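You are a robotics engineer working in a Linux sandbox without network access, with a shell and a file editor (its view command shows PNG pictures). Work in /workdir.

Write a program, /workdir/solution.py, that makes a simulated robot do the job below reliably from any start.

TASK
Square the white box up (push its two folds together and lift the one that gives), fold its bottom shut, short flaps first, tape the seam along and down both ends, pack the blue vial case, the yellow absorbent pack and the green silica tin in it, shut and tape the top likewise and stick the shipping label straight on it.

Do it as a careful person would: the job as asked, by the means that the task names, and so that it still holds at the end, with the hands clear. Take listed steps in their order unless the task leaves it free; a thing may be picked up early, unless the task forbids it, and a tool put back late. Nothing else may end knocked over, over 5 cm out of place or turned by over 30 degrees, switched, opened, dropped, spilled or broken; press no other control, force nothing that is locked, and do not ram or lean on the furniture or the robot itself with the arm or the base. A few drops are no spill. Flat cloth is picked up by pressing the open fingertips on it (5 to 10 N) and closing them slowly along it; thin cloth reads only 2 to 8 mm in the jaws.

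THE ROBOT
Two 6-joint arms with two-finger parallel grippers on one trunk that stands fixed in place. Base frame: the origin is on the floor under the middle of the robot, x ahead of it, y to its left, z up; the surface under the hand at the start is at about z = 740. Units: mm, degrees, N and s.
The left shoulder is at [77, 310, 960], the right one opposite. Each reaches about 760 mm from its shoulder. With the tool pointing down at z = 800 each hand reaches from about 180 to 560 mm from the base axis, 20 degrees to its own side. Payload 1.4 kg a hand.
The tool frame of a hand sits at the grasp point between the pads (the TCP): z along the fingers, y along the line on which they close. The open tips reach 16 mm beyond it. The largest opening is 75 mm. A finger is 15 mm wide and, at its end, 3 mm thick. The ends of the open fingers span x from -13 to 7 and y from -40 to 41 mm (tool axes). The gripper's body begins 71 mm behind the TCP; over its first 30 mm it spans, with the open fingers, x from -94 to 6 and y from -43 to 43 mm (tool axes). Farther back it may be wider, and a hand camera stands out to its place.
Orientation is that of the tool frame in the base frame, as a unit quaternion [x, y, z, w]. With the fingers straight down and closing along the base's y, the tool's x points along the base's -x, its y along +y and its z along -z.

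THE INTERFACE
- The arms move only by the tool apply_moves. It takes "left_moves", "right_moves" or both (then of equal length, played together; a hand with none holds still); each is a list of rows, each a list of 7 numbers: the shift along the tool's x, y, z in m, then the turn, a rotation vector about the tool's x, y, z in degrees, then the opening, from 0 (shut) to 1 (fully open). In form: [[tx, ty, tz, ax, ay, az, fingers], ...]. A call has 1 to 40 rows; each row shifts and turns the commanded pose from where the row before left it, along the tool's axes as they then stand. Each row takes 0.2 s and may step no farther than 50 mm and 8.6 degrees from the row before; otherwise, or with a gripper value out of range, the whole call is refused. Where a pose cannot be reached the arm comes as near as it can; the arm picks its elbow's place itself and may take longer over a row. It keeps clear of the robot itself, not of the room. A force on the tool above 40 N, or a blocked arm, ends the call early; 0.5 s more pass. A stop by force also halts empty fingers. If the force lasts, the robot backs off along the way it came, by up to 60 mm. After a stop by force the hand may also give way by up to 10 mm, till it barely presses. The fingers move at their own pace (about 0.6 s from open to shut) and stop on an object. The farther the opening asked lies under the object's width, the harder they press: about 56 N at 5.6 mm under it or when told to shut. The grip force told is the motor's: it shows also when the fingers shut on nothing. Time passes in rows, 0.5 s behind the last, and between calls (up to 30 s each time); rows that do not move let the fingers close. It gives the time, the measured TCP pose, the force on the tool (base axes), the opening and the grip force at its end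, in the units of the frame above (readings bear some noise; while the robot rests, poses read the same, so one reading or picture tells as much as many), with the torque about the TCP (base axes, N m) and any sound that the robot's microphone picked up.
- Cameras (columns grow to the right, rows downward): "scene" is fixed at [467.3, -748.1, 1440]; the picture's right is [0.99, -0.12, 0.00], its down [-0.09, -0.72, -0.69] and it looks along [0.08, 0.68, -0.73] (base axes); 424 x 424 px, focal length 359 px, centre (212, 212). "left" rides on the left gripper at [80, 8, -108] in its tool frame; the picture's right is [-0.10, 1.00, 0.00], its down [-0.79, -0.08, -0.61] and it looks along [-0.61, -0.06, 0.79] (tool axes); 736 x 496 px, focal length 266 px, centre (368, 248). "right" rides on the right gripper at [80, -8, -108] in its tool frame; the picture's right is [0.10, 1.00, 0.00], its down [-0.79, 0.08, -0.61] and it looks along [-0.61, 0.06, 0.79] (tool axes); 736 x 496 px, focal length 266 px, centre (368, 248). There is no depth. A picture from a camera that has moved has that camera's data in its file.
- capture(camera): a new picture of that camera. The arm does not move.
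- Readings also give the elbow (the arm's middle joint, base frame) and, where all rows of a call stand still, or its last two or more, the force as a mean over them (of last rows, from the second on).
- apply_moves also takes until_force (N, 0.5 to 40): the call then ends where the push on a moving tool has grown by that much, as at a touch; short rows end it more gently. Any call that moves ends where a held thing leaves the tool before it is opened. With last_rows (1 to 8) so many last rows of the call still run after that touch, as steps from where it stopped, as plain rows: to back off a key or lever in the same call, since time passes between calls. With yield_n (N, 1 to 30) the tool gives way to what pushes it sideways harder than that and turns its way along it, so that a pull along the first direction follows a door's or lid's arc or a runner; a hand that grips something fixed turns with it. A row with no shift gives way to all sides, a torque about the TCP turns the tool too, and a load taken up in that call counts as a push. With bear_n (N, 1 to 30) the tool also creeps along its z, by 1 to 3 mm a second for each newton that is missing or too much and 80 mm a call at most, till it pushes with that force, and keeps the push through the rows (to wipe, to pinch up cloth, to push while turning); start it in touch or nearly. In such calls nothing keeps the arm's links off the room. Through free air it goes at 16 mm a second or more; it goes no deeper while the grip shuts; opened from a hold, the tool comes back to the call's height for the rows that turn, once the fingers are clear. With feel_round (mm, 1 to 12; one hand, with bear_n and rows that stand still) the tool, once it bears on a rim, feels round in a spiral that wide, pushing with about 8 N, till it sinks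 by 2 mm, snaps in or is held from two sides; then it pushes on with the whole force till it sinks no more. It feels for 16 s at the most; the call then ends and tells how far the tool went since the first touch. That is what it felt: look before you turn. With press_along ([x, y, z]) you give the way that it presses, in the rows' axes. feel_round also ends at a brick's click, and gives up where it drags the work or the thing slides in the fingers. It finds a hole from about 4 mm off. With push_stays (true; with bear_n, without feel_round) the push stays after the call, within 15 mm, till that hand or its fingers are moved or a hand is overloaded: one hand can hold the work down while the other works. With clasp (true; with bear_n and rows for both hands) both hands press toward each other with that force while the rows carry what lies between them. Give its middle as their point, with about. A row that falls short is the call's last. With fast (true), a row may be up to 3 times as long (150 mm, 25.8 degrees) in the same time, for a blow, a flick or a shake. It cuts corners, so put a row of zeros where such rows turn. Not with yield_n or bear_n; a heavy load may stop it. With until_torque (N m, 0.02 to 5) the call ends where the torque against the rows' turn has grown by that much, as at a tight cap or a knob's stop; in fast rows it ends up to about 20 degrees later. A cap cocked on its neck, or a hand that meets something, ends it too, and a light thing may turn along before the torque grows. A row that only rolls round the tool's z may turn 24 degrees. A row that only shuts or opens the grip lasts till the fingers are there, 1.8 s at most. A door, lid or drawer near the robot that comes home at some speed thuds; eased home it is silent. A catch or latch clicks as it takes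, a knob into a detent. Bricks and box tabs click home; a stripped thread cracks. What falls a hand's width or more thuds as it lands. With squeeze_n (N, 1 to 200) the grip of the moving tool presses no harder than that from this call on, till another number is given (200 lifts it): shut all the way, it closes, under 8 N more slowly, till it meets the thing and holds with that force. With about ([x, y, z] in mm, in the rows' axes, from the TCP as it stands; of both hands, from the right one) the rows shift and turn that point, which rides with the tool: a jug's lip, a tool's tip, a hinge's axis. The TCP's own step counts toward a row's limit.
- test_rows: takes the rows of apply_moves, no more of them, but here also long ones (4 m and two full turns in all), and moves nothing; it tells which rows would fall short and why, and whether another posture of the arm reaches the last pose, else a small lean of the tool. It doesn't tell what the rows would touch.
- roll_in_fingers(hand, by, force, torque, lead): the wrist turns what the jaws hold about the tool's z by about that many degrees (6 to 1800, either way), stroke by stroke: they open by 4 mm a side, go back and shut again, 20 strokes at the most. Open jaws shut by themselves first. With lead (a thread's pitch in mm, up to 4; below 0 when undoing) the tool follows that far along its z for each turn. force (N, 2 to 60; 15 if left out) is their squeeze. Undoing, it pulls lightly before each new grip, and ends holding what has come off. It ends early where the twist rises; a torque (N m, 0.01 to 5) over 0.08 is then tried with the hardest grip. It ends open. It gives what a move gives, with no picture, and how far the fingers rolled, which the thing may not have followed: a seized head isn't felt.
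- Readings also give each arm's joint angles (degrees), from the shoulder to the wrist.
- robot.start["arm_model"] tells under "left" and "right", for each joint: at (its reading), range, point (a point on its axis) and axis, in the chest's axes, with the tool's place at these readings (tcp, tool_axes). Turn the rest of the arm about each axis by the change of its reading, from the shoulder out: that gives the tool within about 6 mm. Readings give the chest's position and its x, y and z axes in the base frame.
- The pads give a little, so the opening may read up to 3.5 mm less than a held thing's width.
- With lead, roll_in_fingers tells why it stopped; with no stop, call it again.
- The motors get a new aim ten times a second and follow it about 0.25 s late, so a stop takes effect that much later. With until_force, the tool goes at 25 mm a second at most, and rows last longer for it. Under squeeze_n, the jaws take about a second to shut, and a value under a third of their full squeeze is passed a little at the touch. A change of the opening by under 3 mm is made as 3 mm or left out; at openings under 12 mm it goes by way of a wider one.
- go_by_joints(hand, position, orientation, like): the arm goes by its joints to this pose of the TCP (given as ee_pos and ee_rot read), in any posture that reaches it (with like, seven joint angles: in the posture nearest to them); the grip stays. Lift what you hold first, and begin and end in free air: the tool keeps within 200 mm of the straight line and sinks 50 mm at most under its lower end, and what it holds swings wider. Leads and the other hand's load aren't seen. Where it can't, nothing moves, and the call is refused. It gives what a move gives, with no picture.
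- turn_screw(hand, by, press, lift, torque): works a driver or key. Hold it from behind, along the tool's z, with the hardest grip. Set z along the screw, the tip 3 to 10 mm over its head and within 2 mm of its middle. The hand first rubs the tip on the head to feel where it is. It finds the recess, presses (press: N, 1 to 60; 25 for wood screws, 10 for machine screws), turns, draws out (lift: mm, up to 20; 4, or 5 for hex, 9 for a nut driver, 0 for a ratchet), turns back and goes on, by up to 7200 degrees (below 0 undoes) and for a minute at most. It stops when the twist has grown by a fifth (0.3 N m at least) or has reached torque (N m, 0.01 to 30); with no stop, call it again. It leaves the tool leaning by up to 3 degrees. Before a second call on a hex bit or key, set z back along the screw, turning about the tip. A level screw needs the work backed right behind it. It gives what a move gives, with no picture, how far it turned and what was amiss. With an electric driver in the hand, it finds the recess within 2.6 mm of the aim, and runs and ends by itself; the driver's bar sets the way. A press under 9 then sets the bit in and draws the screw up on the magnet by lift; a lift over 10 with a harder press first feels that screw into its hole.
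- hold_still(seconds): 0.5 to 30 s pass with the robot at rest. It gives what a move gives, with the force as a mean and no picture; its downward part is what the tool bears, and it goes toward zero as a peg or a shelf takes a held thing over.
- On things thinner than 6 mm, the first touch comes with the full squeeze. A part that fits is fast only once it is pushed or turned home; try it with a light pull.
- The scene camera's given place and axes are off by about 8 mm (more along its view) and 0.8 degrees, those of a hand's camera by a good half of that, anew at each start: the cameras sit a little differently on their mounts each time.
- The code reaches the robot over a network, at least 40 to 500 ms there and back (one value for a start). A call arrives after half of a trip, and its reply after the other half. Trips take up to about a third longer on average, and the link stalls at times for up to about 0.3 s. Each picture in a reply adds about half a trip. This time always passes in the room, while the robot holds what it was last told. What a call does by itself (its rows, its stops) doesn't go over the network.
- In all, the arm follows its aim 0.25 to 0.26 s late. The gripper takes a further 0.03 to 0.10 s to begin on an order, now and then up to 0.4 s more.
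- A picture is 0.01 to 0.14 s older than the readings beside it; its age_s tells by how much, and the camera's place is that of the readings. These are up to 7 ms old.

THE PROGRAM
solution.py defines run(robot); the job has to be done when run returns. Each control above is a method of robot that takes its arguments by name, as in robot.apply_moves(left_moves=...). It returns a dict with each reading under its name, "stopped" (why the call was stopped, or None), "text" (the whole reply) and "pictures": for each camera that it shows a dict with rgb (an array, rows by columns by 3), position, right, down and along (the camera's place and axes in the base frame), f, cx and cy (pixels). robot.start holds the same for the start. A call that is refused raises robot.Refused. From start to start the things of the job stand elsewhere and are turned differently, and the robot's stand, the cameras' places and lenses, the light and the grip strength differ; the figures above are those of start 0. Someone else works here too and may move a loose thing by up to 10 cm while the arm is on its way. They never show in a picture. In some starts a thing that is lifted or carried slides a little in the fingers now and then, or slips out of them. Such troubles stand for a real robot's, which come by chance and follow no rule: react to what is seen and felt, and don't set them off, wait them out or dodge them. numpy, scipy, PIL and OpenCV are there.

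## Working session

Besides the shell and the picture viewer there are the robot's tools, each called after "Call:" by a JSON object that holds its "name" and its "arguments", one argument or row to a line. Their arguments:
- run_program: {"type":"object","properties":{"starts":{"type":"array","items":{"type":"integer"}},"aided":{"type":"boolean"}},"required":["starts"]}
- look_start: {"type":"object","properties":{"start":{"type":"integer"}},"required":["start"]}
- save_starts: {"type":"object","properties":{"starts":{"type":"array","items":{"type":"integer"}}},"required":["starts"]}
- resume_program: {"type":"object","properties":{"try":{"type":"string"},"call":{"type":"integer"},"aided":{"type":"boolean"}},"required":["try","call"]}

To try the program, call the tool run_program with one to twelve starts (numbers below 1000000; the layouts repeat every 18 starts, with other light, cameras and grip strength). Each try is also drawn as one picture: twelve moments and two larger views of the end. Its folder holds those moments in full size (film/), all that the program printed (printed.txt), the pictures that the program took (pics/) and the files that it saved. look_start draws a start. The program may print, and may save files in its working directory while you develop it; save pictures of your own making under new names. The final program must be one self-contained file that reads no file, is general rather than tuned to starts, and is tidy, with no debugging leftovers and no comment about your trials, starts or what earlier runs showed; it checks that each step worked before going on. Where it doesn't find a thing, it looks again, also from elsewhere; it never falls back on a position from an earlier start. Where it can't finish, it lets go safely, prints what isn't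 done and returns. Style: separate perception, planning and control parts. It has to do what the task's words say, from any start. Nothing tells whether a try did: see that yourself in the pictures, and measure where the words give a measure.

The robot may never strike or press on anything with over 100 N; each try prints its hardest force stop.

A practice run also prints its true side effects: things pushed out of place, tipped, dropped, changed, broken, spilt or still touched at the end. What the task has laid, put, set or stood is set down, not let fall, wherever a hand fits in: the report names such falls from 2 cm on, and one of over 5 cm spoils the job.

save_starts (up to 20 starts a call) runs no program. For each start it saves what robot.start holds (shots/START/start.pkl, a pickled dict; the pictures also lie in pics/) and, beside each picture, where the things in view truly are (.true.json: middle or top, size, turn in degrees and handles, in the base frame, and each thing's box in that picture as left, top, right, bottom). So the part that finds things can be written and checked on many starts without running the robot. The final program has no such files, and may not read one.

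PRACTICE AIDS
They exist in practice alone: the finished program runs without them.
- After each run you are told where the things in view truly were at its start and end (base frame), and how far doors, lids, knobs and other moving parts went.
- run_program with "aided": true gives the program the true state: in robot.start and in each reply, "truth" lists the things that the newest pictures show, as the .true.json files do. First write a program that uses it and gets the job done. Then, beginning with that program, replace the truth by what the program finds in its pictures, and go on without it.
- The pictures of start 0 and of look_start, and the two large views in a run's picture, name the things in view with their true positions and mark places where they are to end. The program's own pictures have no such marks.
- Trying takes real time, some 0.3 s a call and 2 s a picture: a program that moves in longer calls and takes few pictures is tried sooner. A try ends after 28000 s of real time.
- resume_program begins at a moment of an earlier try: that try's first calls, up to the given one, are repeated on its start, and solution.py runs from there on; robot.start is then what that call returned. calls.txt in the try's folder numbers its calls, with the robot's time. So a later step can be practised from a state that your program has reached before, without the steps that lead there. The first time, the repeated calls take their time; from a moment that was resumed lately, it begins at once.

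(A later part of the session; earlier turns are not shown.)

Call:
{"name": "run_program", "arguments": {
  "starts": [108,109,110,111,112,113,114,122,123,124,125,105],
  "aided": false
}}

```text
start 108: the program ran to its end; ended at 1692 s after 668 calls; force stops 0; side effects: none; picture: runs/138_start108/film.png
truly, at the start (base frame, mm): white box middle [494.0, -88.0, 742.0], turned -62.0 degrees; blue vial case middle [515.0, 113.0, 759.0], turned 126.0 degrees; white box inside top [455.0, -109.0, 818.0], turned -62.0 degrees; yellow absorbent pack middle [463.0, 281.0, 755.0], turned 157.0 degrees; green silica tin middle [442.0, -369.0, 758.0], turned -77.0 degrees; shipping label middle [638.0, 187.0, 815.0], turned -85.0 degrees; white box left bottom flap middle [402.0, -97.0, 748.0], turned to 0.0 degrees (shut 90.0, open 0.0); white box front bottom flap middle [416.0, -130.0, 742.0], turned to 0.0 degrees (shut 90.0, open 0.0); white box left wall middle [477.0, -57.0, 748.0], turned to 2.0 degrees (shut 90.0, open 0.0); white box back bottom flap middle [487.0, -262.0, 751.0], turned to 0.0 degrees (shut 90.0, open 0.0); white box back wall middle [565.0, -220.0, 751.0], turned to 178.0 degrees (shut 90.0, open 0.0); white box left top flap middle [552.0, -17.0, 748.0], turned to 0.0 degrees (shut 90.0, open 0.0); white box front top flap middle [572.0, -46.0, 742.0], turned to 0.0 degrees (shut 90.0, open 0.0); white box back top flap middle [643.0, -178.0, 751.0], turned to 0.0 degrees (shut 90.0, open 0.0)
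truly, at the end (base frame, mm): white box middle [555.0, -103.0, 792.0], turned -45.0 degrees; shipping label middle [483.0, -182.0, 845.0], turned -134.0 degrees; white box back top flap middle [476.0, -187.0, 843.0], turned to 90.3 degrees (shut 90.0, open 0.0); white box left top flap middle [450.0, -106.0, 839.0], turned to 90.0 degrees (shut 90.0, open 0.0); white box back wall middle [449.0, -213.0, 792.0], turned to 91.2 degrees (shut 90.0, open 0.0); white box left wall middle [423.0, -79.0, 792.0], turned to 88.8 degrees (shut 90.0, open 0.0); white box front top flap middle [528.0, -130.0, 843.0], turned to 90.2 degrees (shut 90.0, open 0.0); white box right top flap middle [553.0, -211.0, 839.0], turned to 90.0 degrees (shut 90.0, open 0.0); white box back bottom flap middle [476.0, -187.0, 742.0], turned to 90.0 degrees (shut 90.0, open 0.0); white box right wall middle [581.0, -238.0, 792.0], turned to 88.8 degrees (shut 90.0, open 0.0); label feeder middle [664.0, 189.0, 777.0], turned -85.0 degrees
truly, parts that move: white box left bottom flap turns from 90 (shut) to 0 (open) degrees: 0 at the start, -0.2 to 149.4 on the way, 89.7 at the end; white box front bottom flap turns from 90 (shut) to 0 (open) degrees: 0 at the start, -1.3 to 90.3 on the way, 90 at the end; white box left wall turns from 90 (shut) to 0 (open) degrees: 2 at the start, 2 to 101.8 on the way, 88.8 at the end; white box back bottom flap turns from 90 (shut) to 0 (open) degrees: 0 at the start, -1.3 to 90.3 on the way, 90 at the end; white box back wall turns from 90 (shut) to 0 (open) degrees: 178 at the start, 78.2 to 178 on the way, 91.2 at the end; white box left top flap turns from 90 (shut) to 0 (open) degrees: 0 at the start, -1.2 to 149.4 on the way, 90 at the end; white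 box front top flap turns from 90 (shut) to 0 (open) degrees: 0 at the start, -6.9 to 90.3 on the way, 90.2 at the end; white box back top flap turns from 90 (shut) to 0 (open) degrees: 0 at the start, 0 to 90.3 on the way, 90.3 at the end
The box is packed, taped and labelled.

start 109: the program ran to its end; ended at 1441 s after 648 calls; force stops 0; side effects: none; picture: runs/138_start109/film.png
truly, at the start (base frame, mm): blue vial case middle [455.0, 374.0, 759.0], turned 42.0 degrees; white box inside top [477.0, 10.0, 818.0], turned -98.0 degrees; yellow absorbent pack middle [450.0, 214.0, 755.0], turned -142.0 degrees; green silica tin middle [444.0, -349.0, 758.0], turned -124.0 degrees; shipping label middle [738.0, 274.0, 815.0], turned -89.0 degrees; white box left bottom flap middle [442.0, 50.0, 748.0], turned to 0.0 degrees (shut 90.0, open 0.0); white box front bottom flap middle [433.0, 16.0, 742.0], turned to 0.0 degrees (shut 90.0, open 0.0); white box left wall middle [526.0, 39.0, 748.0], turned to 2.0 degrees (shut 90.0, open 0.0); white box left top flap middle [610.0, 27.0, 748.0], turned to 0.0 degrees (shut 90.0, open 0.0); white box back bottom flap middle [413.0, -132.0, 751.0], turned to 0.0 degrees (shut 90.0, open 0.0); white box front top flap middle [609.0, -8.0, 742.0], turned to 0.0 degrees (shut 90.0, open 0.0); white box right bottom flap middle [412.0, -168.0, 744.0], turned to -0.0 degrees (shut 90.0, open 0.0); white box back wall middle [501.0, -144.0, 751.0], turned to 178.0 degrees (shut 90.0, open 0.0); white box right wall middle [496.0, -179.0, 744.0], turned to 2.0 degrees (shut 90.0, open 0.0)
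truly, at the end (base frame, mm): white box middle [534.0, -122.0, 792.0], turned -42.0 degrees; shipping label middle [465.0, -202.0, 845.0], turned -131.0 degrees; white box back top flap middle [460.0, -210.0, 843.0], turned to 90.3 degrees (shut 90.0, open 0.0); white box left top flap middle [430.0, -131.0, 839.0], turned to 90.0 degrees (shut 90.0, open 0.0); white box back wall middle [434.0, -239.0, 792.0], turned to 91.2 degrees (shut 90.0, open 0.0); white box left wall middle [401.0, -106.0, 792.0], turned to 88.8 degrees (shut 90.0, open 0.0); white box front top flap middle [509.0, -150.0, 843.0], turned to 90.2 degrees (shut 90.0, open 0.0); white box right top flap middle [539.0, -230.0, 839.0], turned to 90.0 degrees (shut 90.0, open 0.0); white box right wall middle [568.0, -255.0, 792.0], turned to 88.8 degrees (shut 90.0, open 0.0)
truly, parts that move: white box left bottom flap turns from 90 (shut) to 0 (open) degrees: 0 at the start, -1.4 to 149 on the way, 89.7 at the end; white box front bottom flap turns from 90 (shut) to 0 (open) degrees: 0 at the start, -1 to 90.3 on the way, 90 at the end; white box left wall turns from 90 (shut) to 0 (open) degrees: 2 at the start, 2 to 106.3 on the way, 88.8 at the end; white box left top flap turns from 90 (shut) to 0 (open) degrees: 0 at the start, -1.5 to 150.5 on the way, 90 at the end; white box back bottom flap turns from 90 (shut) to 0 (open) degrees: 0 at the start, -1.4 to 90.3 on the way, 90 at the end; white box front top flap turns from 90 (shut) to 0 (open) degrees: 0 at the start, -7.9 to 90.3 on the way, 90.2 at the end; white box right bottom flap turns from 90 (shut) to 0 (open) degrees: -0 at the start, -0.1 to 134.1 on the way, 89.7 at the end; white box back wall turns from 90 (shut)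 to 0 (open) degrees: 178 at the start, 73.7 to 178 on the way, 91.2 at the end
The box is packed, taped and labelled.

start 110: the simulator could not run this start; take another

start 111: the program ran to its end; ended at 1730 s after 721 calls; force stops 0; side effects: none; picture: runs/138_start111/film.png
truly, at the start (base frame, mm): white box middle [479.0, 126.0, 742.0], turned -80.0 degrees; blue vial case middle [466.0, 339.0, 759.0], turned 81.0 degrees; white box inside top [435.0, 118.0, 818.0], turned -80.0 degrees; yellow absorbent pack middle [543.0, 507.0, 755.0], turned -157.0 degrees; green silica tin middle [482.0, -202.0, 758.0], turned -80.0 degrees; shipping label middle [663.0, 347.0, 815.0], turned -121.0 degrees; white box back bottom flap middle [418.0, -37.0, 751.0], turned to 0.0 degrees (shut 90.0, open 0.0); white box right bottom flap middle [428.0, -71.0, 744.0], turned to -0.0 degrees (shut 90.0, open 0.0); white box front bottom flap middle [391.0, 111.0, 742.0], turned to 0.0 degrees (shut 90.0, open 0.0); white box left bottom flap middle [389.0, 146.0, 748.0], turned to 0.0 degrees (shut 90.0, open 0.0); white box back wall middle [505.0, -21.0, 751.0], turned to 178.0 degrees (shut 90.0, open 0.0); white box right wall middle [512.0, -56.0, 744.0], turned to 2.0 degrees (shut 90.0, open 0.0); white box left wall middle [473.0, 161.0, 748.0], turned to 2.0 degrees (shut 90.0, open 0.0); white box back top flap middle [593.0, -5.0, 751.0], turned to 0.0 degrees (shut 90.0, open 0.0); white box front top flap middle [566.0, 142.0, 742.0], turned to 0.0 degrees (shut 90.0, open 0.0); white box left top flap middle [556.0, 176.0, 748.0], turned to 0.0 degrees (shut 90.0, open 0.0)
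truly, at the end (base frame, mm): white box middle [559.0, -108.0, 792.0], turned -48.0 degrees; shipping label middle [479.0, -181.0, 845.0], turned -138.0 degrees; white box back top flap middle [474.0, -188.0, 843.0], turned to 90.3 degrees (shut 90.0, open 0.0); white box left top flap middle [453.0, -106.0, 839.0], turned to 89.9 degrees (shut 90.0, open 0.0); white box back wall middle [446.0, -213.0, 792.0], turned to 90.8 degrees (shut 90.0, open 0.0); white box left wall middle [427.0, -78.0, 792.0], turned to 89.2 degrees (shut 90.0, open 0.0); white box front top flap middle [530.0, -134.0, 843.0], turned to 90.2 degrees (shut 90.0, open 0.0); white box right top flap middle [552.0, -216.0, 839.0], turned to 89.9 degrees (shut 90.0, open 0.0); white box back bottom flap middle [474.0, -188.0, 742.0], turned to 90.0 degrees (shut 90.0, open 0.0); white box right wall middle [578.0, -244.0, 792.0], turned to 89.2 degrees (shut 90.0, open 0.0)
truly, parts that move: white box back bottom flap turns from 90 (shut) to 0 (open) degrees: 0 at the start, -1.4 to 90.3 on the way, 90 at the end; white box right bottom flap turns from 90 (shut) to 0 (open) degrees: -0 at the start, -0.5 to 133.5 on the way, 89.7 at the end; white box front bottom flap turns from 90 (shut) to 0 (open) degrees: 0 at the start, -0.5 to 90.3 on the way, 90 at the end; white box left bottom flap turns from 90 (shut) to 0 (open) degrees: 0 at the start, -0.4 to 148.5 on the way, 89.7 at the end; white box back wall turns from 90 (shut) to 0 (open) degrees: 178 at the start, 73.9 to 178 on the way, 90.8 at the end; white box right wall turns from 90 (shut) to 0 (open) degrees: 2 at the start, 2 to 106.1 on the way, 89.2 at the end; white box left wall turns from 90 (shut) to 0 (open) degrees: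 2 at the start, 2 to 106.1 on the way, 89.2 at the end; white box back top flap turns from 90 (shut) to 0 (open) degrees: 0 at the start, -0.9 to 90.3 on the way, 90.3 at the end
A try failed, as a move was stopped: stopped in row 6 (right hand): the held thing left the tool; the commanded pose is now the measured one.
The box is packed, taped and labelled.

start 112: the program ran to its end; ended at 1590 s after 632 calls; force stops 0; side effects: none; picture: runs/138_start112/film.png
truly, at the start (base frame, mm): white box middle [495.0, -25.0, 742.0], turned -90.0 degrees; blue vial case middle [490.0, 277.0, 759.0], turned 91.0 degrees; white box inside top [450.0, -25.0, 818.0], turned -90.0 degrees; yellow absorbent pack middle [490.0, 149.0, 755.0], turned -100.0 degrees; green silica tin middle [400.0, -365.0, 758.0], turned -90.0 degrees; shipping label middle [615.0, 240.0, 815.0], turned -90.0 degrees; white box back bottom flap middle [406.0, -175.0, 751.0], turned to 0.0 degrees (shut 90.0, open 0.0); white box front bottom flap middle [406.0, -25.0, 742.0], turned to 0.0 degrees (shut 90.0, open 0.0); white box right bottom flap middle [410.0, -210.0, 744.0], turned to -0.0 degrees (shut 90.0, open 0.0); white box left bottom flap middle [410.0, 10.0, 748.0], turned to 0.0 degrees (shut 90.0, open 0.0); white box back wall middle [495.0, -175.0, 751.0], turned to 178.0 degrees (shut 90.0, open 0.0); white box right wall middle [495.0, -210.0, 744.0], turned to 2.0 degrees (shut 90.0, open 0.0); white box left wall middle [495.0, 10.0, 748.0], turned to 2.0 degrees (shut 90.0, open 0.0); white box back top flap middle [584.0, -175.0, 751.0], turned to 0.0 degrees (shut 90.0, open 0.0); white box front top flap middle [584.0, -25.0, 742.0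], turned to 0.0 degrees (shut 90.0, open 0.0); white box right top flap middle [580.0, -210.0, 744.0], turned to -0.0 degrees (shut 90.0, open 0.0)
truly, at the end (base frame, mm): white box middle [551.0, -119.0, 792.0], turned -48.0 degrees; shipping label middle [474.0, -194.0, 845.0], turned -138.0 degrees; white box back top flap middle [470.0, -201.0, 843.0], turned to 90.3 degrees (shut 90.0, open 0.0); white box left top flap middle [447.0, -118.0, 839.0], turned to 90.0 degrees (shut 90.0, open 0.0); white box back wall middle [442.0, -227.0, 792.0], turned to 92.3 degrees (shut 90.0, open 0.0); white box left wall middle [420.0, -90.0, 792.0], turned to 87.7 degrees (shut 90.0, open 0.0); white box front top flap middle [523.0, -145.0, 843.0], turned to 90.2 degrees (shut 90.0, open 0.0); white box right top flap middle [545.0, -228.0, 839.0], turned to 90.0 degrees (shut 90.0, open 0.0); white box back bottom flap middle [470.0, -201.0, 742.0], turned to 90.0 degrees (shut 90.0, open 0.0); white box right wall middle [572.0, -255.0, 792.0], turned to 87.7 degrees (shut 90.0, open 0.0); red tape gun middle [523.0, -449.0, 769.0], turned 10.0 degrees; label feeder middle [641.0, 240.0, 777.0], turned -90.0 degrees
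truly, parts that move: white box back bottom flap turns from 90 (shut) to 0 (open) degrees: 0 at the start, -1.5 to 90.3 on the way, 90 at the end; white box front bottom flap turns from 90 (shut) to 0 (open) degrees: 0 at the start, -1.5 to 90.3 on the way, 90 at the end; white box right bottom flap turns from 90 (shut) to 0 (open) degrees: -0 at the start, -1.5 to 136.1 on the way, 89.7 at the end; white box left bottom flap turns from 90 (shut) to 0 (open) degrees: 0 at the start, -1.7 to 155.8 on the way, 89.7 at the end; white box back wall turns from 90 (shut) to 0 (open) degrees: 178 at the start, 76.4 to 178 on the way, 92.3 at the end; white box right wall turns from 90 (shut) to 0 (open) degrees: 2 at the start, 2 to 91.1 on the way, 87.7 at the end; white box left wall turns from 90 (shut) to 0 (open) degrees: 2 at the start, 2 to 103.6 on the way, 87.7 at the end; white box back top flap turns from 90 (shut) to 0 (open) degrees: 0 at the start, 0 to 90.3 on the way, 90.3 at the end
The box is packed, taped and labelled.

start 113: the program ran to its end; ended at 1596 s after 659 calls; force stops 0; side effects: none; picture: runs/138_start113/film.png
truly, at the start (base frame, mm): white box middle [438.0, 32.0, 742.0], turned -107.0 degrees; blue vial case middle [534.0, 458.0, 759.0], turned 82.0 degrees; white box inside top [396.0, 45.0, 818.0], turned -107.0 degrees; yellow absorbent pack middle [338.0, 268.0, 755.0], turned 180.0 degrees; green silica tin middle [335.0, -242.0, 758.0], turned -113.0 degrees; shipping label middle [591.0, 262.0, 815.0], turned -60.0 degrees; white box back bottom flap middle [310.0, -86.0, 751.0], turned to 0.0 degrees (shut 90.0, open 0.0); white box front bottom flap middle [353.0, 58.0, 742.0], turned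 to 0.0 degrees (shut 90.0, open 0.0); white box left bottom flap middle [367.0, 90.0, 748.0], turned to 0.0 degrees (shut 90.0, open 0.0); white box back wall middle [395.0, -111.0, 751.0], turned to 178.0 degrees (shut 90.0, open 0.0); white box left wall middle [448.0, 66.0, 748.0], turned to 2.0 degrees (shut 90.0, open 0.0); white box back top flap middle [480.0, -137.0, 751.0], turned to 0.0 degrees (shut 90.0, open 0.0); white box front top flap middle [523.0, 7.0, 742.0], turned to 0.0 degrees (shut 90.0, open 0.0); white box left top flap middle [530.0, 42.0, 748.0], turned to 0.0 degrees (shut 90.0, open 0.0); label feeder middle [614.0, 275.0, 777.0], turned -60.0 degrees
truly, at the end (base frame, mm): white box middle [559.0, -127.0, 792.0], turned -48.0 degrees; shipping label middle [483.0, -198.0, 845.0], turned -138.0 degrees; white box back top flap middle [474.0, -206.0, 843.0], turned to 90.2 degrees (shut 90.0, open 0.0); white box left top flap middle [453.0, -124.0, 839.0], turned to 89.9 degrees (shut 90.0, open 0.0); white box back wall middle [446.0, -232.0, 792.0], turned to 91.1 degrees (shut 90.0, open 0.0); white box left wall middle [427.0, -96.0, 792.0], turned to 88.9 degrees (shut 90.0, open 0.0); white box front top flap middle [530.0, -152.0, 843.0], turned to 90.2 degrees (shut 90.0, open 0.0); white box right top flap middle [551.0, -234.0, 839.0], turned to 89.9 degrees (shut 90.0, open 0.0); white box back bottom flap middle [474.0, -206.0, 742.0], turned to 90.0 degrees (shut 90.0, open 0.0); white box right wall middle [577.0, -262.0, 792.0], turned to 88.9 degrees (shut 90.0, open 0.0); label feeder middle [614.0, 275.0, 777.0], turned -60.0 degrees; red tape gun middle [560.0, -345.0, 769.0], turned 15.0 degrees
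truly, parts that move: white box back bottom flap turns from 90 (shut) to 0 (open) degrees: 0 at the start, -1.4 to 90.3 on the way, 90 at the end; white box front bottom flap turns from 90 (shut) to 0 (open) degrees: 0 at the start, 0 to 90.3 on the way, 90 at the end; white box left bottom flap turns from 90 (shut) to 0 (open) degrees: 0 at the start, -0.6 to 151.2 on the way, 89.7 at the end; white box back wall turns from 90 (shut) to 0 (open) degrees: 178 at the start, 75.6 to 178 on the way, 91.1 at the end; white box left wall turns from 90 (shut) to 0 (open) degrees: 2 at the start, 2 to 104.4 on the way, 88.9 at the end; white box back top flap turns from 90 (shut) to 0 (open) degrees: 0 at the start, 0 to 90.3 on the way, 90.2 at the end; white box front top flap turns from 90 (shut) to 0 (open) degrees: 0 at the start, -5.5 to 90.3 on the way, 90.2 at the end; white box left top flap turns from 90 (shut) to 0 (open) degrees: 0 at the start, -1.3 to 150.7 on the way, 89.9 at the end
The box is packed, taped and labelled.

start 114: the program ran to its end; ended at 1559 s after 656 calls; force stops 0; side effects: none; picture: runs/138_start114/film.png
truly, at the start (base frame, mm): white box middle [445.0, 25.0, 742.0], turned -90.0 degrees; blue vial case middle [594.0, 175.0, 759.0], turned -166.0 degrees; white box inside top [400.0, 25.0, 818.0], turned -90.0 degrees; yellow absorbent pack middle [339.0, 218.0, 755.0], turned 116.0 degrees; green silica tin middle [350.0, -315.0, 758.0], turned -90.0 degrees; shipping label middle [565.0, 290.0, 815.0], turned -90.0 degrees; white box back bottom flap middle [356.0, -125.0, 751.0], turned to 0.0 degrees (shut 90.0, open 0.0); white box right bottom flap middle [360.0, -160.0, 744.0], turned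 to -0.0 degrees (shut 90.0, open 0.0); white box back wall middle [445.0, -125.0, 751.0], turned to 178.0 degrees (shut 90.0, open 0.0); white box front bottom flap middle [356.0, 25.0, 742.0], turned to 0.0 degrees (shut 90.0, open 0.0); white box right wall middle [445.0, -160.0, 744.0], turned to 2.0 degrees (shut 90.0, open 0.0); white box left bottom flap middle [360.0, 60.0, 748.0], turned to 0.0 degrees (shut 90.0, open 0.0); white box left wall middle [445.0, 60.0, 748.0], turned to 2.0 degrees (shut 90.0, open 0.0); white box back top flap middle [534.0, -125.0, 751.0], turned to 0.0 degrees (shut 90.0, open 0.0); white box right top flap middle [530.0, -160.0, 744.0], turned to -0.0 degrees (shut 90.0, open 0.0); white box front top flap middle [534.0, 25.0, 742.0], turned to 0.0 degrees (shut 90.0, open 0.0)
truly, at the end (base frame, mm): white box middle [550.0, -117.0, 792.0], turned -44.0 degrees; shipping label middle [480.0, -196.0, 845.0], turned -135.0 degrees; white box back top flap middle [471.0, -202.0, 843.0], turned to 90.3 degrees (shut 90.0, open 0.0); white box left top flap middle [445.0, -121.0, 839.0], turned to 90.0 degrees (shut 90.0, open 0.0); white box back wall middle [445.0, -229.0, 792.0], turned to 91.2 degrees (shut 90.0, open 0.0); white box left wall middle [417.0, -95.0, 792.0], turned to 88.8 degrees (shut 90.0, open 0.0); white box front top flap middle [523.0, -145.0, 843.0], turned to 90.2 degrees (shut 90.0, open 0.0); white box right top flap middle [550.0, -225.0, 839.0], turned to 90.0 degrees (shut 90.0, open 0.0); white box right wall middle [577.0, -252.0, 792.0], turned to 88.8 degrees (shut 90.0, open 0.0); red tape gun middle [480.0, -398.0, 769.0], turned 11.0 degrees; label feeder middle [591.0, 290.0, 777.0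], turned -91.0 degrees
truly, parts that move: white box back bottom flap turns from 90 (shut) to 0 (open) degrees: 0 at the start, -0.3 to 90.3 on the way, 90 at the end; white box right bottom flap turns from 90 (shut) to 0 (open) degrees: -0 at the start, -0.5 to 134.6 on the way, 89.7 at the end; white box back wall turns from 90 (shut) to 0 (open) degrees: 178 at the start, 74.9 to 178 on the way, 91.2 at the end; white box front bottom flap turns from 90 (shut) to 0 (open) degrees: 0 at the start, 0 to 90.3 on the way, 90 at the end; white box right wall turns from 90 (shut) to 0 (open) degrees: 2 at the start, 2 to 105.1 on the way, 88.8 at the end; white box left bottom flap turns from 90 (shut) to 0 (open) degrees: 0 at the start, -0.5 to 151.6 on the way, 89.8 at the end; white box left wall turns from 90 (shut) to 0 (open) degrees: 2 at the start, 2 to 105.1 on the way, 88.8 at the end; white box back top flap turns from 90 (shut) to 0 (open) degrees: 0 at the start, 0 to 90.3 on the way, 90.3 at the end
The box is packed, taped and labelled.

start 122: the program ran to its end; ended at 693 s after 223 calls; force stops 0; side effects: none; picture: runs/138_start122/film.png
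truly, at the start (base frame, mm): white box middle [455.0, -44.0, 742.0], turned -83.0 degrees; blue vial case middle [514.0, 340.0, 759.0], turned 24.0 degrees; white box inside top [410.0, -49.0, 818.0], turned -83.0 degrees; yellow absorbent pack middle [352.0, 200.0, 755.0], turned -90.0 degrees; green silica tin middle [313.0, -320.0, 758.0], turned -84.0 degrees; shipping label middle [446.0, 176.0, 815.0], turned -99.0 degrees; label feeder middle [472.0, 172.0, 777.0], turned -99.0 degrees; white box left bottom flap middle [366.0, -19.0, 748.0], turned to 0.0 degrees (shut 90.0, open 0.0); white box front bottom flap middle [366.0, -55.0, 742.0], turned to 0.0 degrees (shut 90.0, open 0.0); white box back bottom flap middle [384.0, -203.0, 751.0], turned to 0.0 degrees (shut 90.0, open 0.0); white box left wall middle [451.0, -9.0, 748.0], turned to 2.0 degrees (shut 90.0, open 0.0); white box right bottom flap middle [392.0, -238.0, 744.0], turned to -0.0 degrees (shut 90.0, open 0.0); white box left top flap middle [535.0, 0.0, 748.0], turned to 0.0 degrees (shut 90.0, open 0.0); white box back wall middle [472.0, -193.0, 751.0], turned to 178.0 degrees (shut 90.0, open 0.0); white box right wall middle [476.0, -228.0, 744.0], turned to 2.0 degrees (shut 90.0, open 0.0); white box front top flap middle [543.0, -34.0, 742.0], turned to 0.0 degrees (shut 90.0, open 0.0)
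truly, at the end (base frame, mm): white box middle [352.0, 480.0, 866.0], turned -163.0 degrees; blue vial case middle [514.0, 340.0, 759.0], turned 23.0 degrees; white box inside top [375.0, 407.0, 911.0], turned -163.0 degrees; green silica tin middle [313.0, -320.0, 758.0], turned -84.0 degrees; shipping label middle [446.0, 176.0, 815.0], turned -99.0 degrees; white box back bottom flap middle [363.0, 328.0, 955.0], turned to 1.5 degrees (shut 90.0, open 0.0); white box right bottom flap middle [250.0, 372.0, 951.0], turned to -0.8 degrees (shut 90.0, open 0.0); white box back wall middle [363.0, 327.0, 866.0], turned to 103.4 degrees (shut 90.0, open 0.0); white box right wall middle [250.0, 371.0, 866.0], turned to 76.6 degrees (shut 90.0, open 0.0); white box back top flap middle [363.0, 327.0, 778.0], turned to -0.8 degrees (shut 90.0, open 0.0); white box left bottom flap middle [458.0, 436.0, 951.0], turned to 10.0 degrees (shut 90.0, open 0.0); white box front bottom flap middle [352.0, 481.0, 955.0], turned to -1.4 degrees (shut 90.0, open 0.0); white box right top flap middle [251.0, 372.0, 782.0], turned to 0.3 degrees (shut 90.0, open 0.0); label feeder middle [472.0, 172.0, 777.0], turned -99.0 degrees; white box left wall middle [465.0, 436.0, 866.0], turned to 76.6 degrees (shut 90.0, open 0.0); white box left top flap middle [464.0, 436.0, 782.0], turned to 0.6 degrees (shut 90.0, open 0.0)
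truly, parts that move: white box left bottom flap turns from 90 (shut) to 0 (open) degrees: 0 at the start, -0.3 to 14.7 on the way, 10 at the end; white box front bottom flap turns from 90 (shut) to 0 (open) degrees: 0 at the start, -1.7 to 0 on the way, -1.4 at the end; white box back bottom flap turns from 90 (shut) to 0 (open) degrees: 0 at the start, -0.8 to 1.6 on the way, 1.5 at the end; white box left wall turns from 90 (shut) to 0 (open) degrees: 2 at the start, 2 to 104.5 on the way, 76.6 at the end; white box right bottom flap turns from 90 (shut) to 0 (open) degrees: -0 at the start, -1 to 1 on the way, -0.8 at the end; white box left top flap turns from 90 (shut) to 0 (open) degrees: 0 at the start, 0 to 0.7 on the way, 0.6 at the end; white box back wall turns from 90 (shut) to 0 (open) degrees: 178 at the start, 75.5 to 178 on the way, 103.4 at the end; white box right wall turns from 90 (shut) to 0 (open) degrees: 2 at the start, 2 to 104.5 on the way, 76.6 at the end
A try failed, as the box is not to be seen.
A try failed, as the box is not to be seen.
A try failed, as the box is not to be seen.
A try failed, as there is no room to work on the box.
A try failed, as there is no room to work on the box.
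A try failed, as there is no room to work on the box.
A try failed, as there is no room to work on the box.
Giving up, as 7 tries in a row failed. Not done: fold the bottom's short flaps in; shut and tape the bottom; turn the box over; pack the blue vial case; pack the yellow absorbent pack; pack the green silica tin; fold the top's short flaps in; shut and tape the top; put the tape gun back; stick the label on.

start 123: the simulator could not run this start; take another

start 124: the program ran to its end; ended at 1829 s after 700 calls; force stops 0; side effects: none; picture: runs/138_start124/film.png
truly, at the start (base frame, mm): blue vial case middle [437.0, 341.0, 759.0], turned -73.0 degrees; white box inside top [447.0, -62.0, 818.0], turned -107.0 degrees; yellow absorbent pack middle [385.0, 146.0, 755.0], turned 150.0 degrees; green silica tin middle [390.0, -367.0, 758.0], turned -58.0 degrees; shipping label middle [706.0, 212.0, 815.0], turned -106.0 degrees; white box back bottom flap middle [360.0, -193.0, 751.0], turned to 0.0 degrees (shut 90.0, open 0.0); white box right bottom flap middle [354.0, -227.0, 744.0], turned to -0.0 degrees (shut 90.0, open 0.0); white box back wall middle [445.0, -219.0, 751.0], turned to 178.0 degrees (shut 90.0, open 0.0); white box front bottom flap middle [404.0, -49.0, 742.0], turned to 0.0 degrees (shut 90.0, open 0.0); white box left bottom flap middle [419.0, -17.0, 748.0], turned to 0.0 degrees (shut 90.0, open 0.0); white box back top flap middle [530.0, -245.0, 751.0], turned to 0.0 degrees (shut 90.0, open 0.0); white box left wall middle [500.0, -42.0, 748.0], turned to 2.0 degrees (shut 90.0, open 0.0); white box front top flap middle [574.0, -102.0, 742.0], turned to 0.0 degrees (shut 90.0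, open 0.0); white box left top flap middle [581.0, -67.0, 748.0], turned to 0.0 degrees (shut 90.0, open 0.0); red tape gun middle [629.0, -428.0, 769.0], turned -2.0 degrees
truly, at the end (base frame, mm): white box middle [535.0, -121.0, 792.0], turned -42.0 degrees; shipping label middle [467.0, -208.0, 845.0], turned -131.0 degrees; white box back top flap middle [461.0, -209.0, 843.0], turned to 90.3 degrees (shut 90.0, open 0.0); white box left top flap middle [431.0, -129.0, 839.0], turned to 90.0 degrees (shut 90.0, open 0.0); white box back wall middle [436.0, -238.0, 792.0], turned to 91.5 degrees (shut 90.0, open 0.0); white box left wall middle [402.0, -105.0, 792.0], turned to 88.5 degrees (shut 90.0, open 0.0); white box front top flap middle [510.0, -149.0, 843.0], turned to 90.3 degrees (shut 90.0, open 0.0)
truly, parts that move: white box back bottom flap turns from 90 (shut) to 0 (open) degrees: 0 at the start, -1.4 to 90.3 on the way, 90 at the end; white box right bottom flap turns from 90 (shut) to 0 (open) degrees: -0 at the start, -0.7 to 132.5 on the way, 89.7 at the end; white box back wall turns from 90 (shut) to 0 (open) degrees: 178 at the start, 74.4 to 178 on the way, 91.5 at the end; white box front bottom flap turns from 90 (shut) to 0 (open) degrees: 0 at the start, -0.1 to 90.3 on the way, 90 at the end; white box left bottom flap turns from 90 (shut) to 0 (open) degrees: 0 at the start, -1 to 151.1 on the way, 89.7 at the end; white box back top flap turns from 90 (shut) to 0 (open) degrees: 0 at the start, 0 to 90.3 on the way, 90.3 at the end; white box left wall turns from 90 (shut) to 0 (open) degrees: 2 at the start, 2 to 105.6 on the way, 88.5 at the end; white box front top flap turns from 90 (shut) to 0 (open) degrees: 0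 at the start, -3.9 to 90.3 on the way, 90.3 at the end
The box is packed, taped and labelled.

start 125: the program ran to its end; ended at 1465 s after 638 calls; force stops 0; side effects: none; picture: runs/138_start125/film.png
truly, at the start (base frame, mm): white box middle [447.0, -57.0, 742.0], turned -103.0 degrees; blue vial case middle [435.0, 223.0, 759.0], turned -177.0 degrees; white box inside top [404.0, -47.0, 818.0], turned -103.0 degrees; yellow absorbent pack middle [318.0, 228.0, 755.0], turned -69.0 degrees; green silica tin middle [348.0, -351.0, 758.0], turned -92.0 degrees; shipping label middle [570.0, 182.0, 815.0], turned -77.0 degrees; white box back bottom flap middle [328.0, -183.0, 751.0], turned to 0.0 degrees (shut 90.0, open 0.0); white box front bottom flap middle [361.0, -37.0, 742.0], turned to 0.0 degrees (shut 90.0, open 0.0); white box left bottom flap middle [372.0, -4.0, 748.0], turned to 0.0 degrees (shut 90.0, open 0.0); white box back wall middle [414.0, -203.0, 751.0], turned to 178.0 degrees (shut 90.0, open 0.0); white box left wall middle [455.0, -22.0, 748.0], turned to 2.0 degrees (shut 90.0, open 0.0); white box back top flap middle [501.0, -222.0, 751.0], turned to 0.0 degrees (shut 90.0, open 0.0); white box front top flap middle [534.0, -76.0, 742.0], turned to 0.0 degrees (shut 90.0, open 0.0); white box left top flap middle [538.0, -41.0, 748.0], turned to 0.0 degrees (shut 90.0, open 0.0); red tape gun middle [549.0, -430.0, 769.0], turned 5.0 degrees
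truly, at the end (base frame, mm): white box middle [559.0, -114.0, 792.0], turned -46.0 degrees; shipping label middle [484.0, -190.0, 845.0], turned -136.0 degrees; white box back top flap middle [478.0, -196.0, 843.0], turned to 90.3 degrees (shut 90.0, open 0.0); white box left top flap middle [454.0, -115.0, 839.0], turned to 90.0 degrees (shut 90.0, open 0.0); white box back wall middle [450.0, -222.0, 792.0], turned to 90.9 degrees (shut 90.0, open 0.0); white box left wall middle [427.0, -87.0, 792.0], turned to 89.1 degrees (shut 90.0, open 0.0); white box front top flap middle [532.0, -141.0, 843.0], turned to 90.2 degrees (shut 90.0, open 0.0); white box back bottom flap middle [478.0, -196.0, 742.0], turned to 90.0 degrees (shut 90.0, open 0.0); label feeder middle [595.0, 188.0, 777.0], turned -77.0 degrees; red tape gun middle [548.0, -430.0, 769.0], turned 5.0 degrees
truly, parts that move: white box back bottom flap turns from 90 (shut) to 0 (open) degrees: 0 at the start, -1.2 to 90.3 on the way, 90 at the end; white box front bottom flap turns from 90 (shut) to 0 (open) degrees: 0 at the start, -1.5 to 90.3 on the way, 90 at the end; white box left bottom flap turns from 90 (shut) to 0 (open) degrees: 0 at the start, -0.5 to 152.1 on the way, 89.8 at the end; white box back wall turns from 90 (shut) to 0 (open) degrees: 178 at the start, 77 to 178 on the way, 90.9 at the end; white box left wall turns from 90 (shut) to 0 (open) degrees: 2 at the start, 2 to 103 on the way, 89.1 at the end; white box back top flap turns from 90 (shut) to 0 (open) degrees: 0 at the start, 0 to 90.3 on the way, 90.3 at the end; white box front top flap turns from 90 (shut) to 0 (open) degrees: 0 at the start, -6 to 90.3 on the way, 90.2 at the end; white box left top flap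 turns from 90 (shut) to 0 (open) degrees: 0 at the start, -2.4 to 150.4 on the way, 90 at the end
The box is packed, taped and labelled.

start 105: the program did not end by itself; ended at 55 s after 29 calls; force stops 0; side effects: none; picture: runs/138_start105/film.png
truly, at the start (base frame, mm): white box middle [445.0, 125.0, 742.0], turned -90.0 degrees; blue vial case middle [632.0, 219.0, 759.0], turned 148.0 degrees; white box inside top [400.0, 125.0, 818.0], turned -90.0 degrees; yellow absorbent pack middle [339.0, 291.0, 755.0], turned -93.0 degrees; green silica tin middle [350.0, -215.0, 758.0], turned -90.0 degrees; shipping label middle [565.0, 390.0, 815.0], turned -90.0 degrees; white box back bottom flap middle [356.0, -25.0, 751.0], turned to 0.0 degrees (shut 90.0, open 0.0); white box right bottom flap middle [360.0, -60.0, 744.0], turned to -0.0 degrees (shut 90.0, open 0.0); white box left bottom flap middle [360.0, 160.0, 748.0], turned to 0.0 degrees (shut 90.0, open 0.0); white box left wall middle [445.0, 160.0, 748.0], turned to 2.0 degrees (shut 90.0, open 0.0); white box front bottom flap middle [356.0, 125.0, 742.0], turned to 0.0 degrees (shut 90.0, open 0.0); white box back wall middle [445.0, -25.0, 751.0], turned to 178.0 degrees (shut 90.0, open 0.0); white box right wall middle [445.0, -60.0, 744.0], turned to 2.0 degrees (shut 90.0, open 0.0); white box left top flap middle [530.0, 160.0, 748.0], turned to 0.0 degrees (shut 90.0, open 0.0); white box front top flap middle [534.0, 125.0, 742.0], turned to 0.0 degrees (shut 90.0, open 0.0); label feeder middle [591.0, 390.0, 777.0], turned -90.0 degrees
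truly, at the end (base frame, mm): white box middle [445.0, 125.0, 742.0], turned -90.0 degrees; blue vial case middle [632.0, 219.0, 759.0], turned 148.0 degrees; white box inside top [400.0, 125.0, 818.0], turned -90.0 degrees; yellow absorbent pack middle [339.0, 291.0, 755.0], turned -93.0 degrees; green silica tin middle [350.0, -215.0, 758.0], turned -90.0 degrees; shipping label middle [565.0, 390.0, 815.0], turned -90.0 degrees; white box left bottom flap middle [360.0, 160.0, 748.0], turned to 0.0 degrees (shut 90.0, open 0.0); white box front bottom flap middle [356.0, 125.0, 742.0], turned to 0.0 degrees (shut 90.0, open 0.0); white box left wall middle [445.0, 160.0, 748.0], turned to 2.0 degrees (shut 90.0, open 0.0); red tape gun middle [479.0, -296.0, 769.0], turned 10.0 degrees; white box right bottom flap middle [360.0, -60.0, 744.0], turned to -0.0 degrees (shut 90.0, open 0.0); white box back bottom flap middle [356.0, -25.0, 751.0], turned to 0.0 degrees (shut 90.0, open 0.0); white box right wall middle [445.0, -60.0, 744.0], turned to 2.0 degrees (shut 90.0, open 0.0); white box left top flap middle [530.0, 160.0, 748.0], turned to 0.0 degrees (shut 90.0, open 0.0); white box back wall middle [445.0, -25.0, 751.0], turned to 178.0 degrees (shut 90.0, open 0.0); white box front top flap middle [534.0, 125.0, 742.0], turned to 0.0 degrees (shut 90.0, open 0.0)
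truly, parts that move: white box back bottom flap turns from 90 (shut) to 0 (open) degrees: 0 at the start, 0 to 0 on the way, 0 at the end; white box right bottom flap turns from 90 (shut) to 0 (open) degrees: -0 at the start, -0 to -0 on the way, -0 at the end; white box left bottom flap turns from 90 (shut) to 0 (open) degrees: 0 at the start, 0 to 0 on the way, 0 at the end; white box left wall turns from 90 (shut) to 0 (open) degrees: 2 at the start, 2 to 2 on the way, 2 at the end; white box front bottom flap turns from 90 (shut) to 0 (open) degrees: 0 at the start, 0 to 0 on the way, 0 at the end; white box back wall turns from 90 (shut) to 0 (open) degrees: 178 at the start, 178 to 178 on the way, 178 at the end; white box right wall turns from 90 (shut) to 0 (open) degrees: 2 at the start, 2 to 2 on the way, 2 at the end; white box left top flap turns from 90 (shut) to 0 (open) degrees: 0 at the start, 0 to 0 on the way, 0 at the end
```

```bash
cd /workdir; ls runs | tail -20; cat runs/138_start105/printed.txt; tail -8 runs/138_start105/calls.txt; ls runs/138_start105; free -m; wc -l src/*.py
```

```text
136_start103
136_start104
136_start107
136_start96
136_start97
136_start98
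136_start99
137_start104
138_start105
138_start108
138_start109
138_start110
138_start111
138_start112
138_start113
138_start114
138_start122
138_start123
138_start124
138_start125
22 41.5 s apply_moves
23 46.4 s apply_moves
24 46.7 s capture
25 47.1 s capture
26 53.7 s apply_moves
27 54.0 s capture
28 54.4 s capture
29 54.9 s capture
calls.txt
film
film.png
pics
printed.txt
solution.py
               total        used        free      shared  buff/cache   available
Mem:            3984         418        3309          13         538        3565
Swap:              0           0           0
   210 src/a_geometry.py
    85 src/b_shapes.py
   303 src/c_models.py
   629 src/d_perception.py
   113 src/e_planning.py
   239 src/e_planning2.py
   566 src/e_planning3.py
   222 src/f_control.py
   605 src/g_job.py
  2972 total
```

```bash
cd /workdir; cat runs/138_start122/printed.txt; cat runs/138_start122/calls.txt | cut -c1-160 | sed -n 1,230p
```

```text
A try failed, as the box is not to be seen.
A try failed, as the box is not to be seen.
A try failed, as the box is not to be seen.
A try failed, as there is no room to work on the box.
A try failed, as there is no room to work on the box.
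A try failed, as there is no room to work on the box.
A try failed, as there is no room to work on the box.
Giving up, as 7 tries in a row failed. Not done: fold the bottom's short flaps in; shut and tape the bottom; turn the box over; pack the blue vial case; pack the yellow absorbent pack; pack the green silica tin; fold the top's short flaps in; shut and tape the top; put the tape gun back; stick the label on.
1 0.8 s go_by_joints
2 1.6 s go_by_joints
3 4.5 s apply_moves
4 4.6 s capture
5 4.8 s capture
6 11.0 s apply_moves
7 11.1 s capture
8 11.3 s capture
9 11.5 s capture
10 15.2 s apply_moves
11 15.3 s capture
12 15.5 s capture
13 17.6 s apply_moves
14 17.7 s capture
15 17.9 s capture
16 23.5 s apply_moves
17 23.6 s capture
18 23.8 s capture
19 27.3 s apply_moves
20 27.4 s capture
21 27.6 s capture
22 36.4 s apply_moves
23 41.1 s apply_moves
24 41.2 s capture
25 41.4 s capture
26 47.7 s apply_moves
27 47.9 s capture
28 48.0 s capture
29 48.2 s capture
30 51.3 s apply_moves
31 52.3 s go_by_joints
32 53.4 s go_by_joints
33 53.8 s capture
34 54.4 s capture
35 54.9 s capture
36 57.2 s apply_moves
37 60.2 s apply_moves
38 64.7 s apply_moves
39 67.6 s apply_moves
40 67.9 s capture
41 68.3 s capture
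42 68.8 s capture
43 72.9 s apply_moves
44 74.0 s go_by_joints
45 75.0 s go_by_joints
46 75.4 s capture
47 75.9 s capture
48 76.4 s capture
49 79.7 s apply_moves
50 83.0 s apply_moves
51 86.5 s apply_moves
52 93.2 s apply_moves
53 102.0 s apply_moves
54 105.5 s apply_moves
55 107.8 s apply_moves
56 116.7 s apply_moves
57 119.2 s apply_moves
58 119.6 s capture
59 120.1 s capture
60 120.6 s capture
61 154.5 s apply_moves
62 155.5 s go_by_joints
63 156.6 s go_by_joints
64 156.9 s capture
65 157.4 s capture
66 157.8 s capture
67 163.2 s apply_moves
68 165.2 s apply_moves
69 169.8 s apply_moves
70 172.5 s apply_moves
71 172.8 s capture
72 173.2 s capture
73 173.7 s capture
74 185.3 s apply_moves
75 186.3 s go_by_joints
76 187.3 s go_by_joints
77 187.6 s capture
78 188.0 s capture
79 188.4 s capture
80 191.2 s apply_moves
81 194.1 s apply_moves
82 197.4 s apply_moves
83 205.8 s apply_moves
84 207.0 s apply_moves
85 208.2 s apply_moves
86 209.5 s apply_moves
87 217.6 s apply_moves
88 219.9 s apply_moves
89 222.1 s apply_moves
90 222.4 s capture
91 222.9 s capture
92 223.3 s capture
93 229.4 s apply_moves
94 230.4 s go_by_joints
95 231.4 s go_by_joints
96 231.7 s capture
97 232.1 s capture
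98 232.7 s capture
99 235.3 s apply_moves
100 237.7 s apply_moves
101 244.5 s apply_moves
102 246.6 s apply_moves
103 249.6 s apply_moves
104 250.6 s go_by_joints
105 251.6 s go_by_joints
106 251.9 s capture
107 252.3 s capture
108 252.7 s capture
109 259.3 s apply_moves
110 259.6 s capture
111 260.1 s capture
112 260.6 s capture
113 274.2 s apply_moves
114 274.4 s capture
115 274.9 s capture
116 275.2 s capture
117 301.3 s apply_moves
118 301.6 s capture
119 302.1 s capture
120 302.5 s capture
121 333.6 s apply_moves
122 333.9 s capture
123 334.3 s capture
124 334.7 s capture
125 362.1 s go_by_joints
126 363.2 s go_by_joints
127 364.4 s apply_moves
128 367.2 s apply_moves
129 368.4 s apply_moves
130 371.3 s apply_moves
131 374.0 s apply_moves
132 374.2 s capture
133 374.7 s capture
134 375.1 s capture
135 385.0 s apply_moves
136 385.2 s capture
137 385.7 s capture
138 386.1 s capture
139 397.7 s apply_moves
140 398.1 s capture
141 398.7 s capture
142 399.1 s capture
143 414.8 s apply_moves
144 415.1 s capture
145 415.5 s capture
146 415.9 s capture
147 436.8 s apply_moves
148 437.1 s capture
149 437.5 s capture
150 437.9 s capture
151 458.7 s go_by_joints
152 459.7 s go_by_joints
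153 460.9 s apply_moves
154 463.7 s apply_moves
155 464.9 s apply_moves
156 467.7 s apply_moves
157 470.2 s apply_moves
158 470.5 s capture
159 470.9 s capture
160 471.3 s capture
161 476.2 s apply_moves
162 476.5 s capture
163 476.9 s capture
164 477.3 s capture
165 486.9 s apply_moves
166 487.2 s capture
167 487.6 s capture
168 488.1 s capture
169 510.9 s apply_moves
170 511.2 s capture
171 511.6 s capture
172 512.0 s capture
173 545.5 s apply_moves
174 545.8 s capture
175 546.2 s capture
176 546.6 s capture
177 577.5 s go_by_joints
178 578.4 s go_by_joints
179 579.6 s apply_moves
180 582.6 s apply_moves
181 583.8 s apply_moves
182 586.6 s apply_moves
183 589.1 s apply_moves
184 589.3 s capture
185 589.8 s capture
186 590.2 s capture
187 604.3 s go_by_joints
188 605.2 s go_by_joints
189 606.4 s apply_moves
190 609.2 s apply_moves
191 610.4 s apply_moves
192 613.2 s apply_moves
193 614.9 s apply_moves
194 615.1 s capture
195 615.5 s capture
196 616.0 s capture
197 629.0 s go_by_joints
198 630.0 s go_by_joints
199 631.2 s apply_moves
200 634.0 s apply_moves
201 635.2 s apply_moves
202 638.0 s apply_moves
203 639.6 s apply_moves
204 640.0 s capture
205 640.4 s capture
206 640.8 s capture
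207 656.8 s go_by_joints
208 657.7 s go_by_joints
209 658.9 s apply_moves
210 661.9 s apply_moves
211 663.1 s apply_moves
212 666.1 s apply_moves
213 667.7 s apply_moves
214 668.0 s capture
215 668.4 s capture
216 668.8 s capture
217 682.4 s go_by_joints
218 683.4 s go_by_joints
219 684.6 s apply_moves
220 687.4 s apply_moves
221 688.6 s apply_moves
222 691.6 s apply_moves
223 693.2 s apply_moves
```

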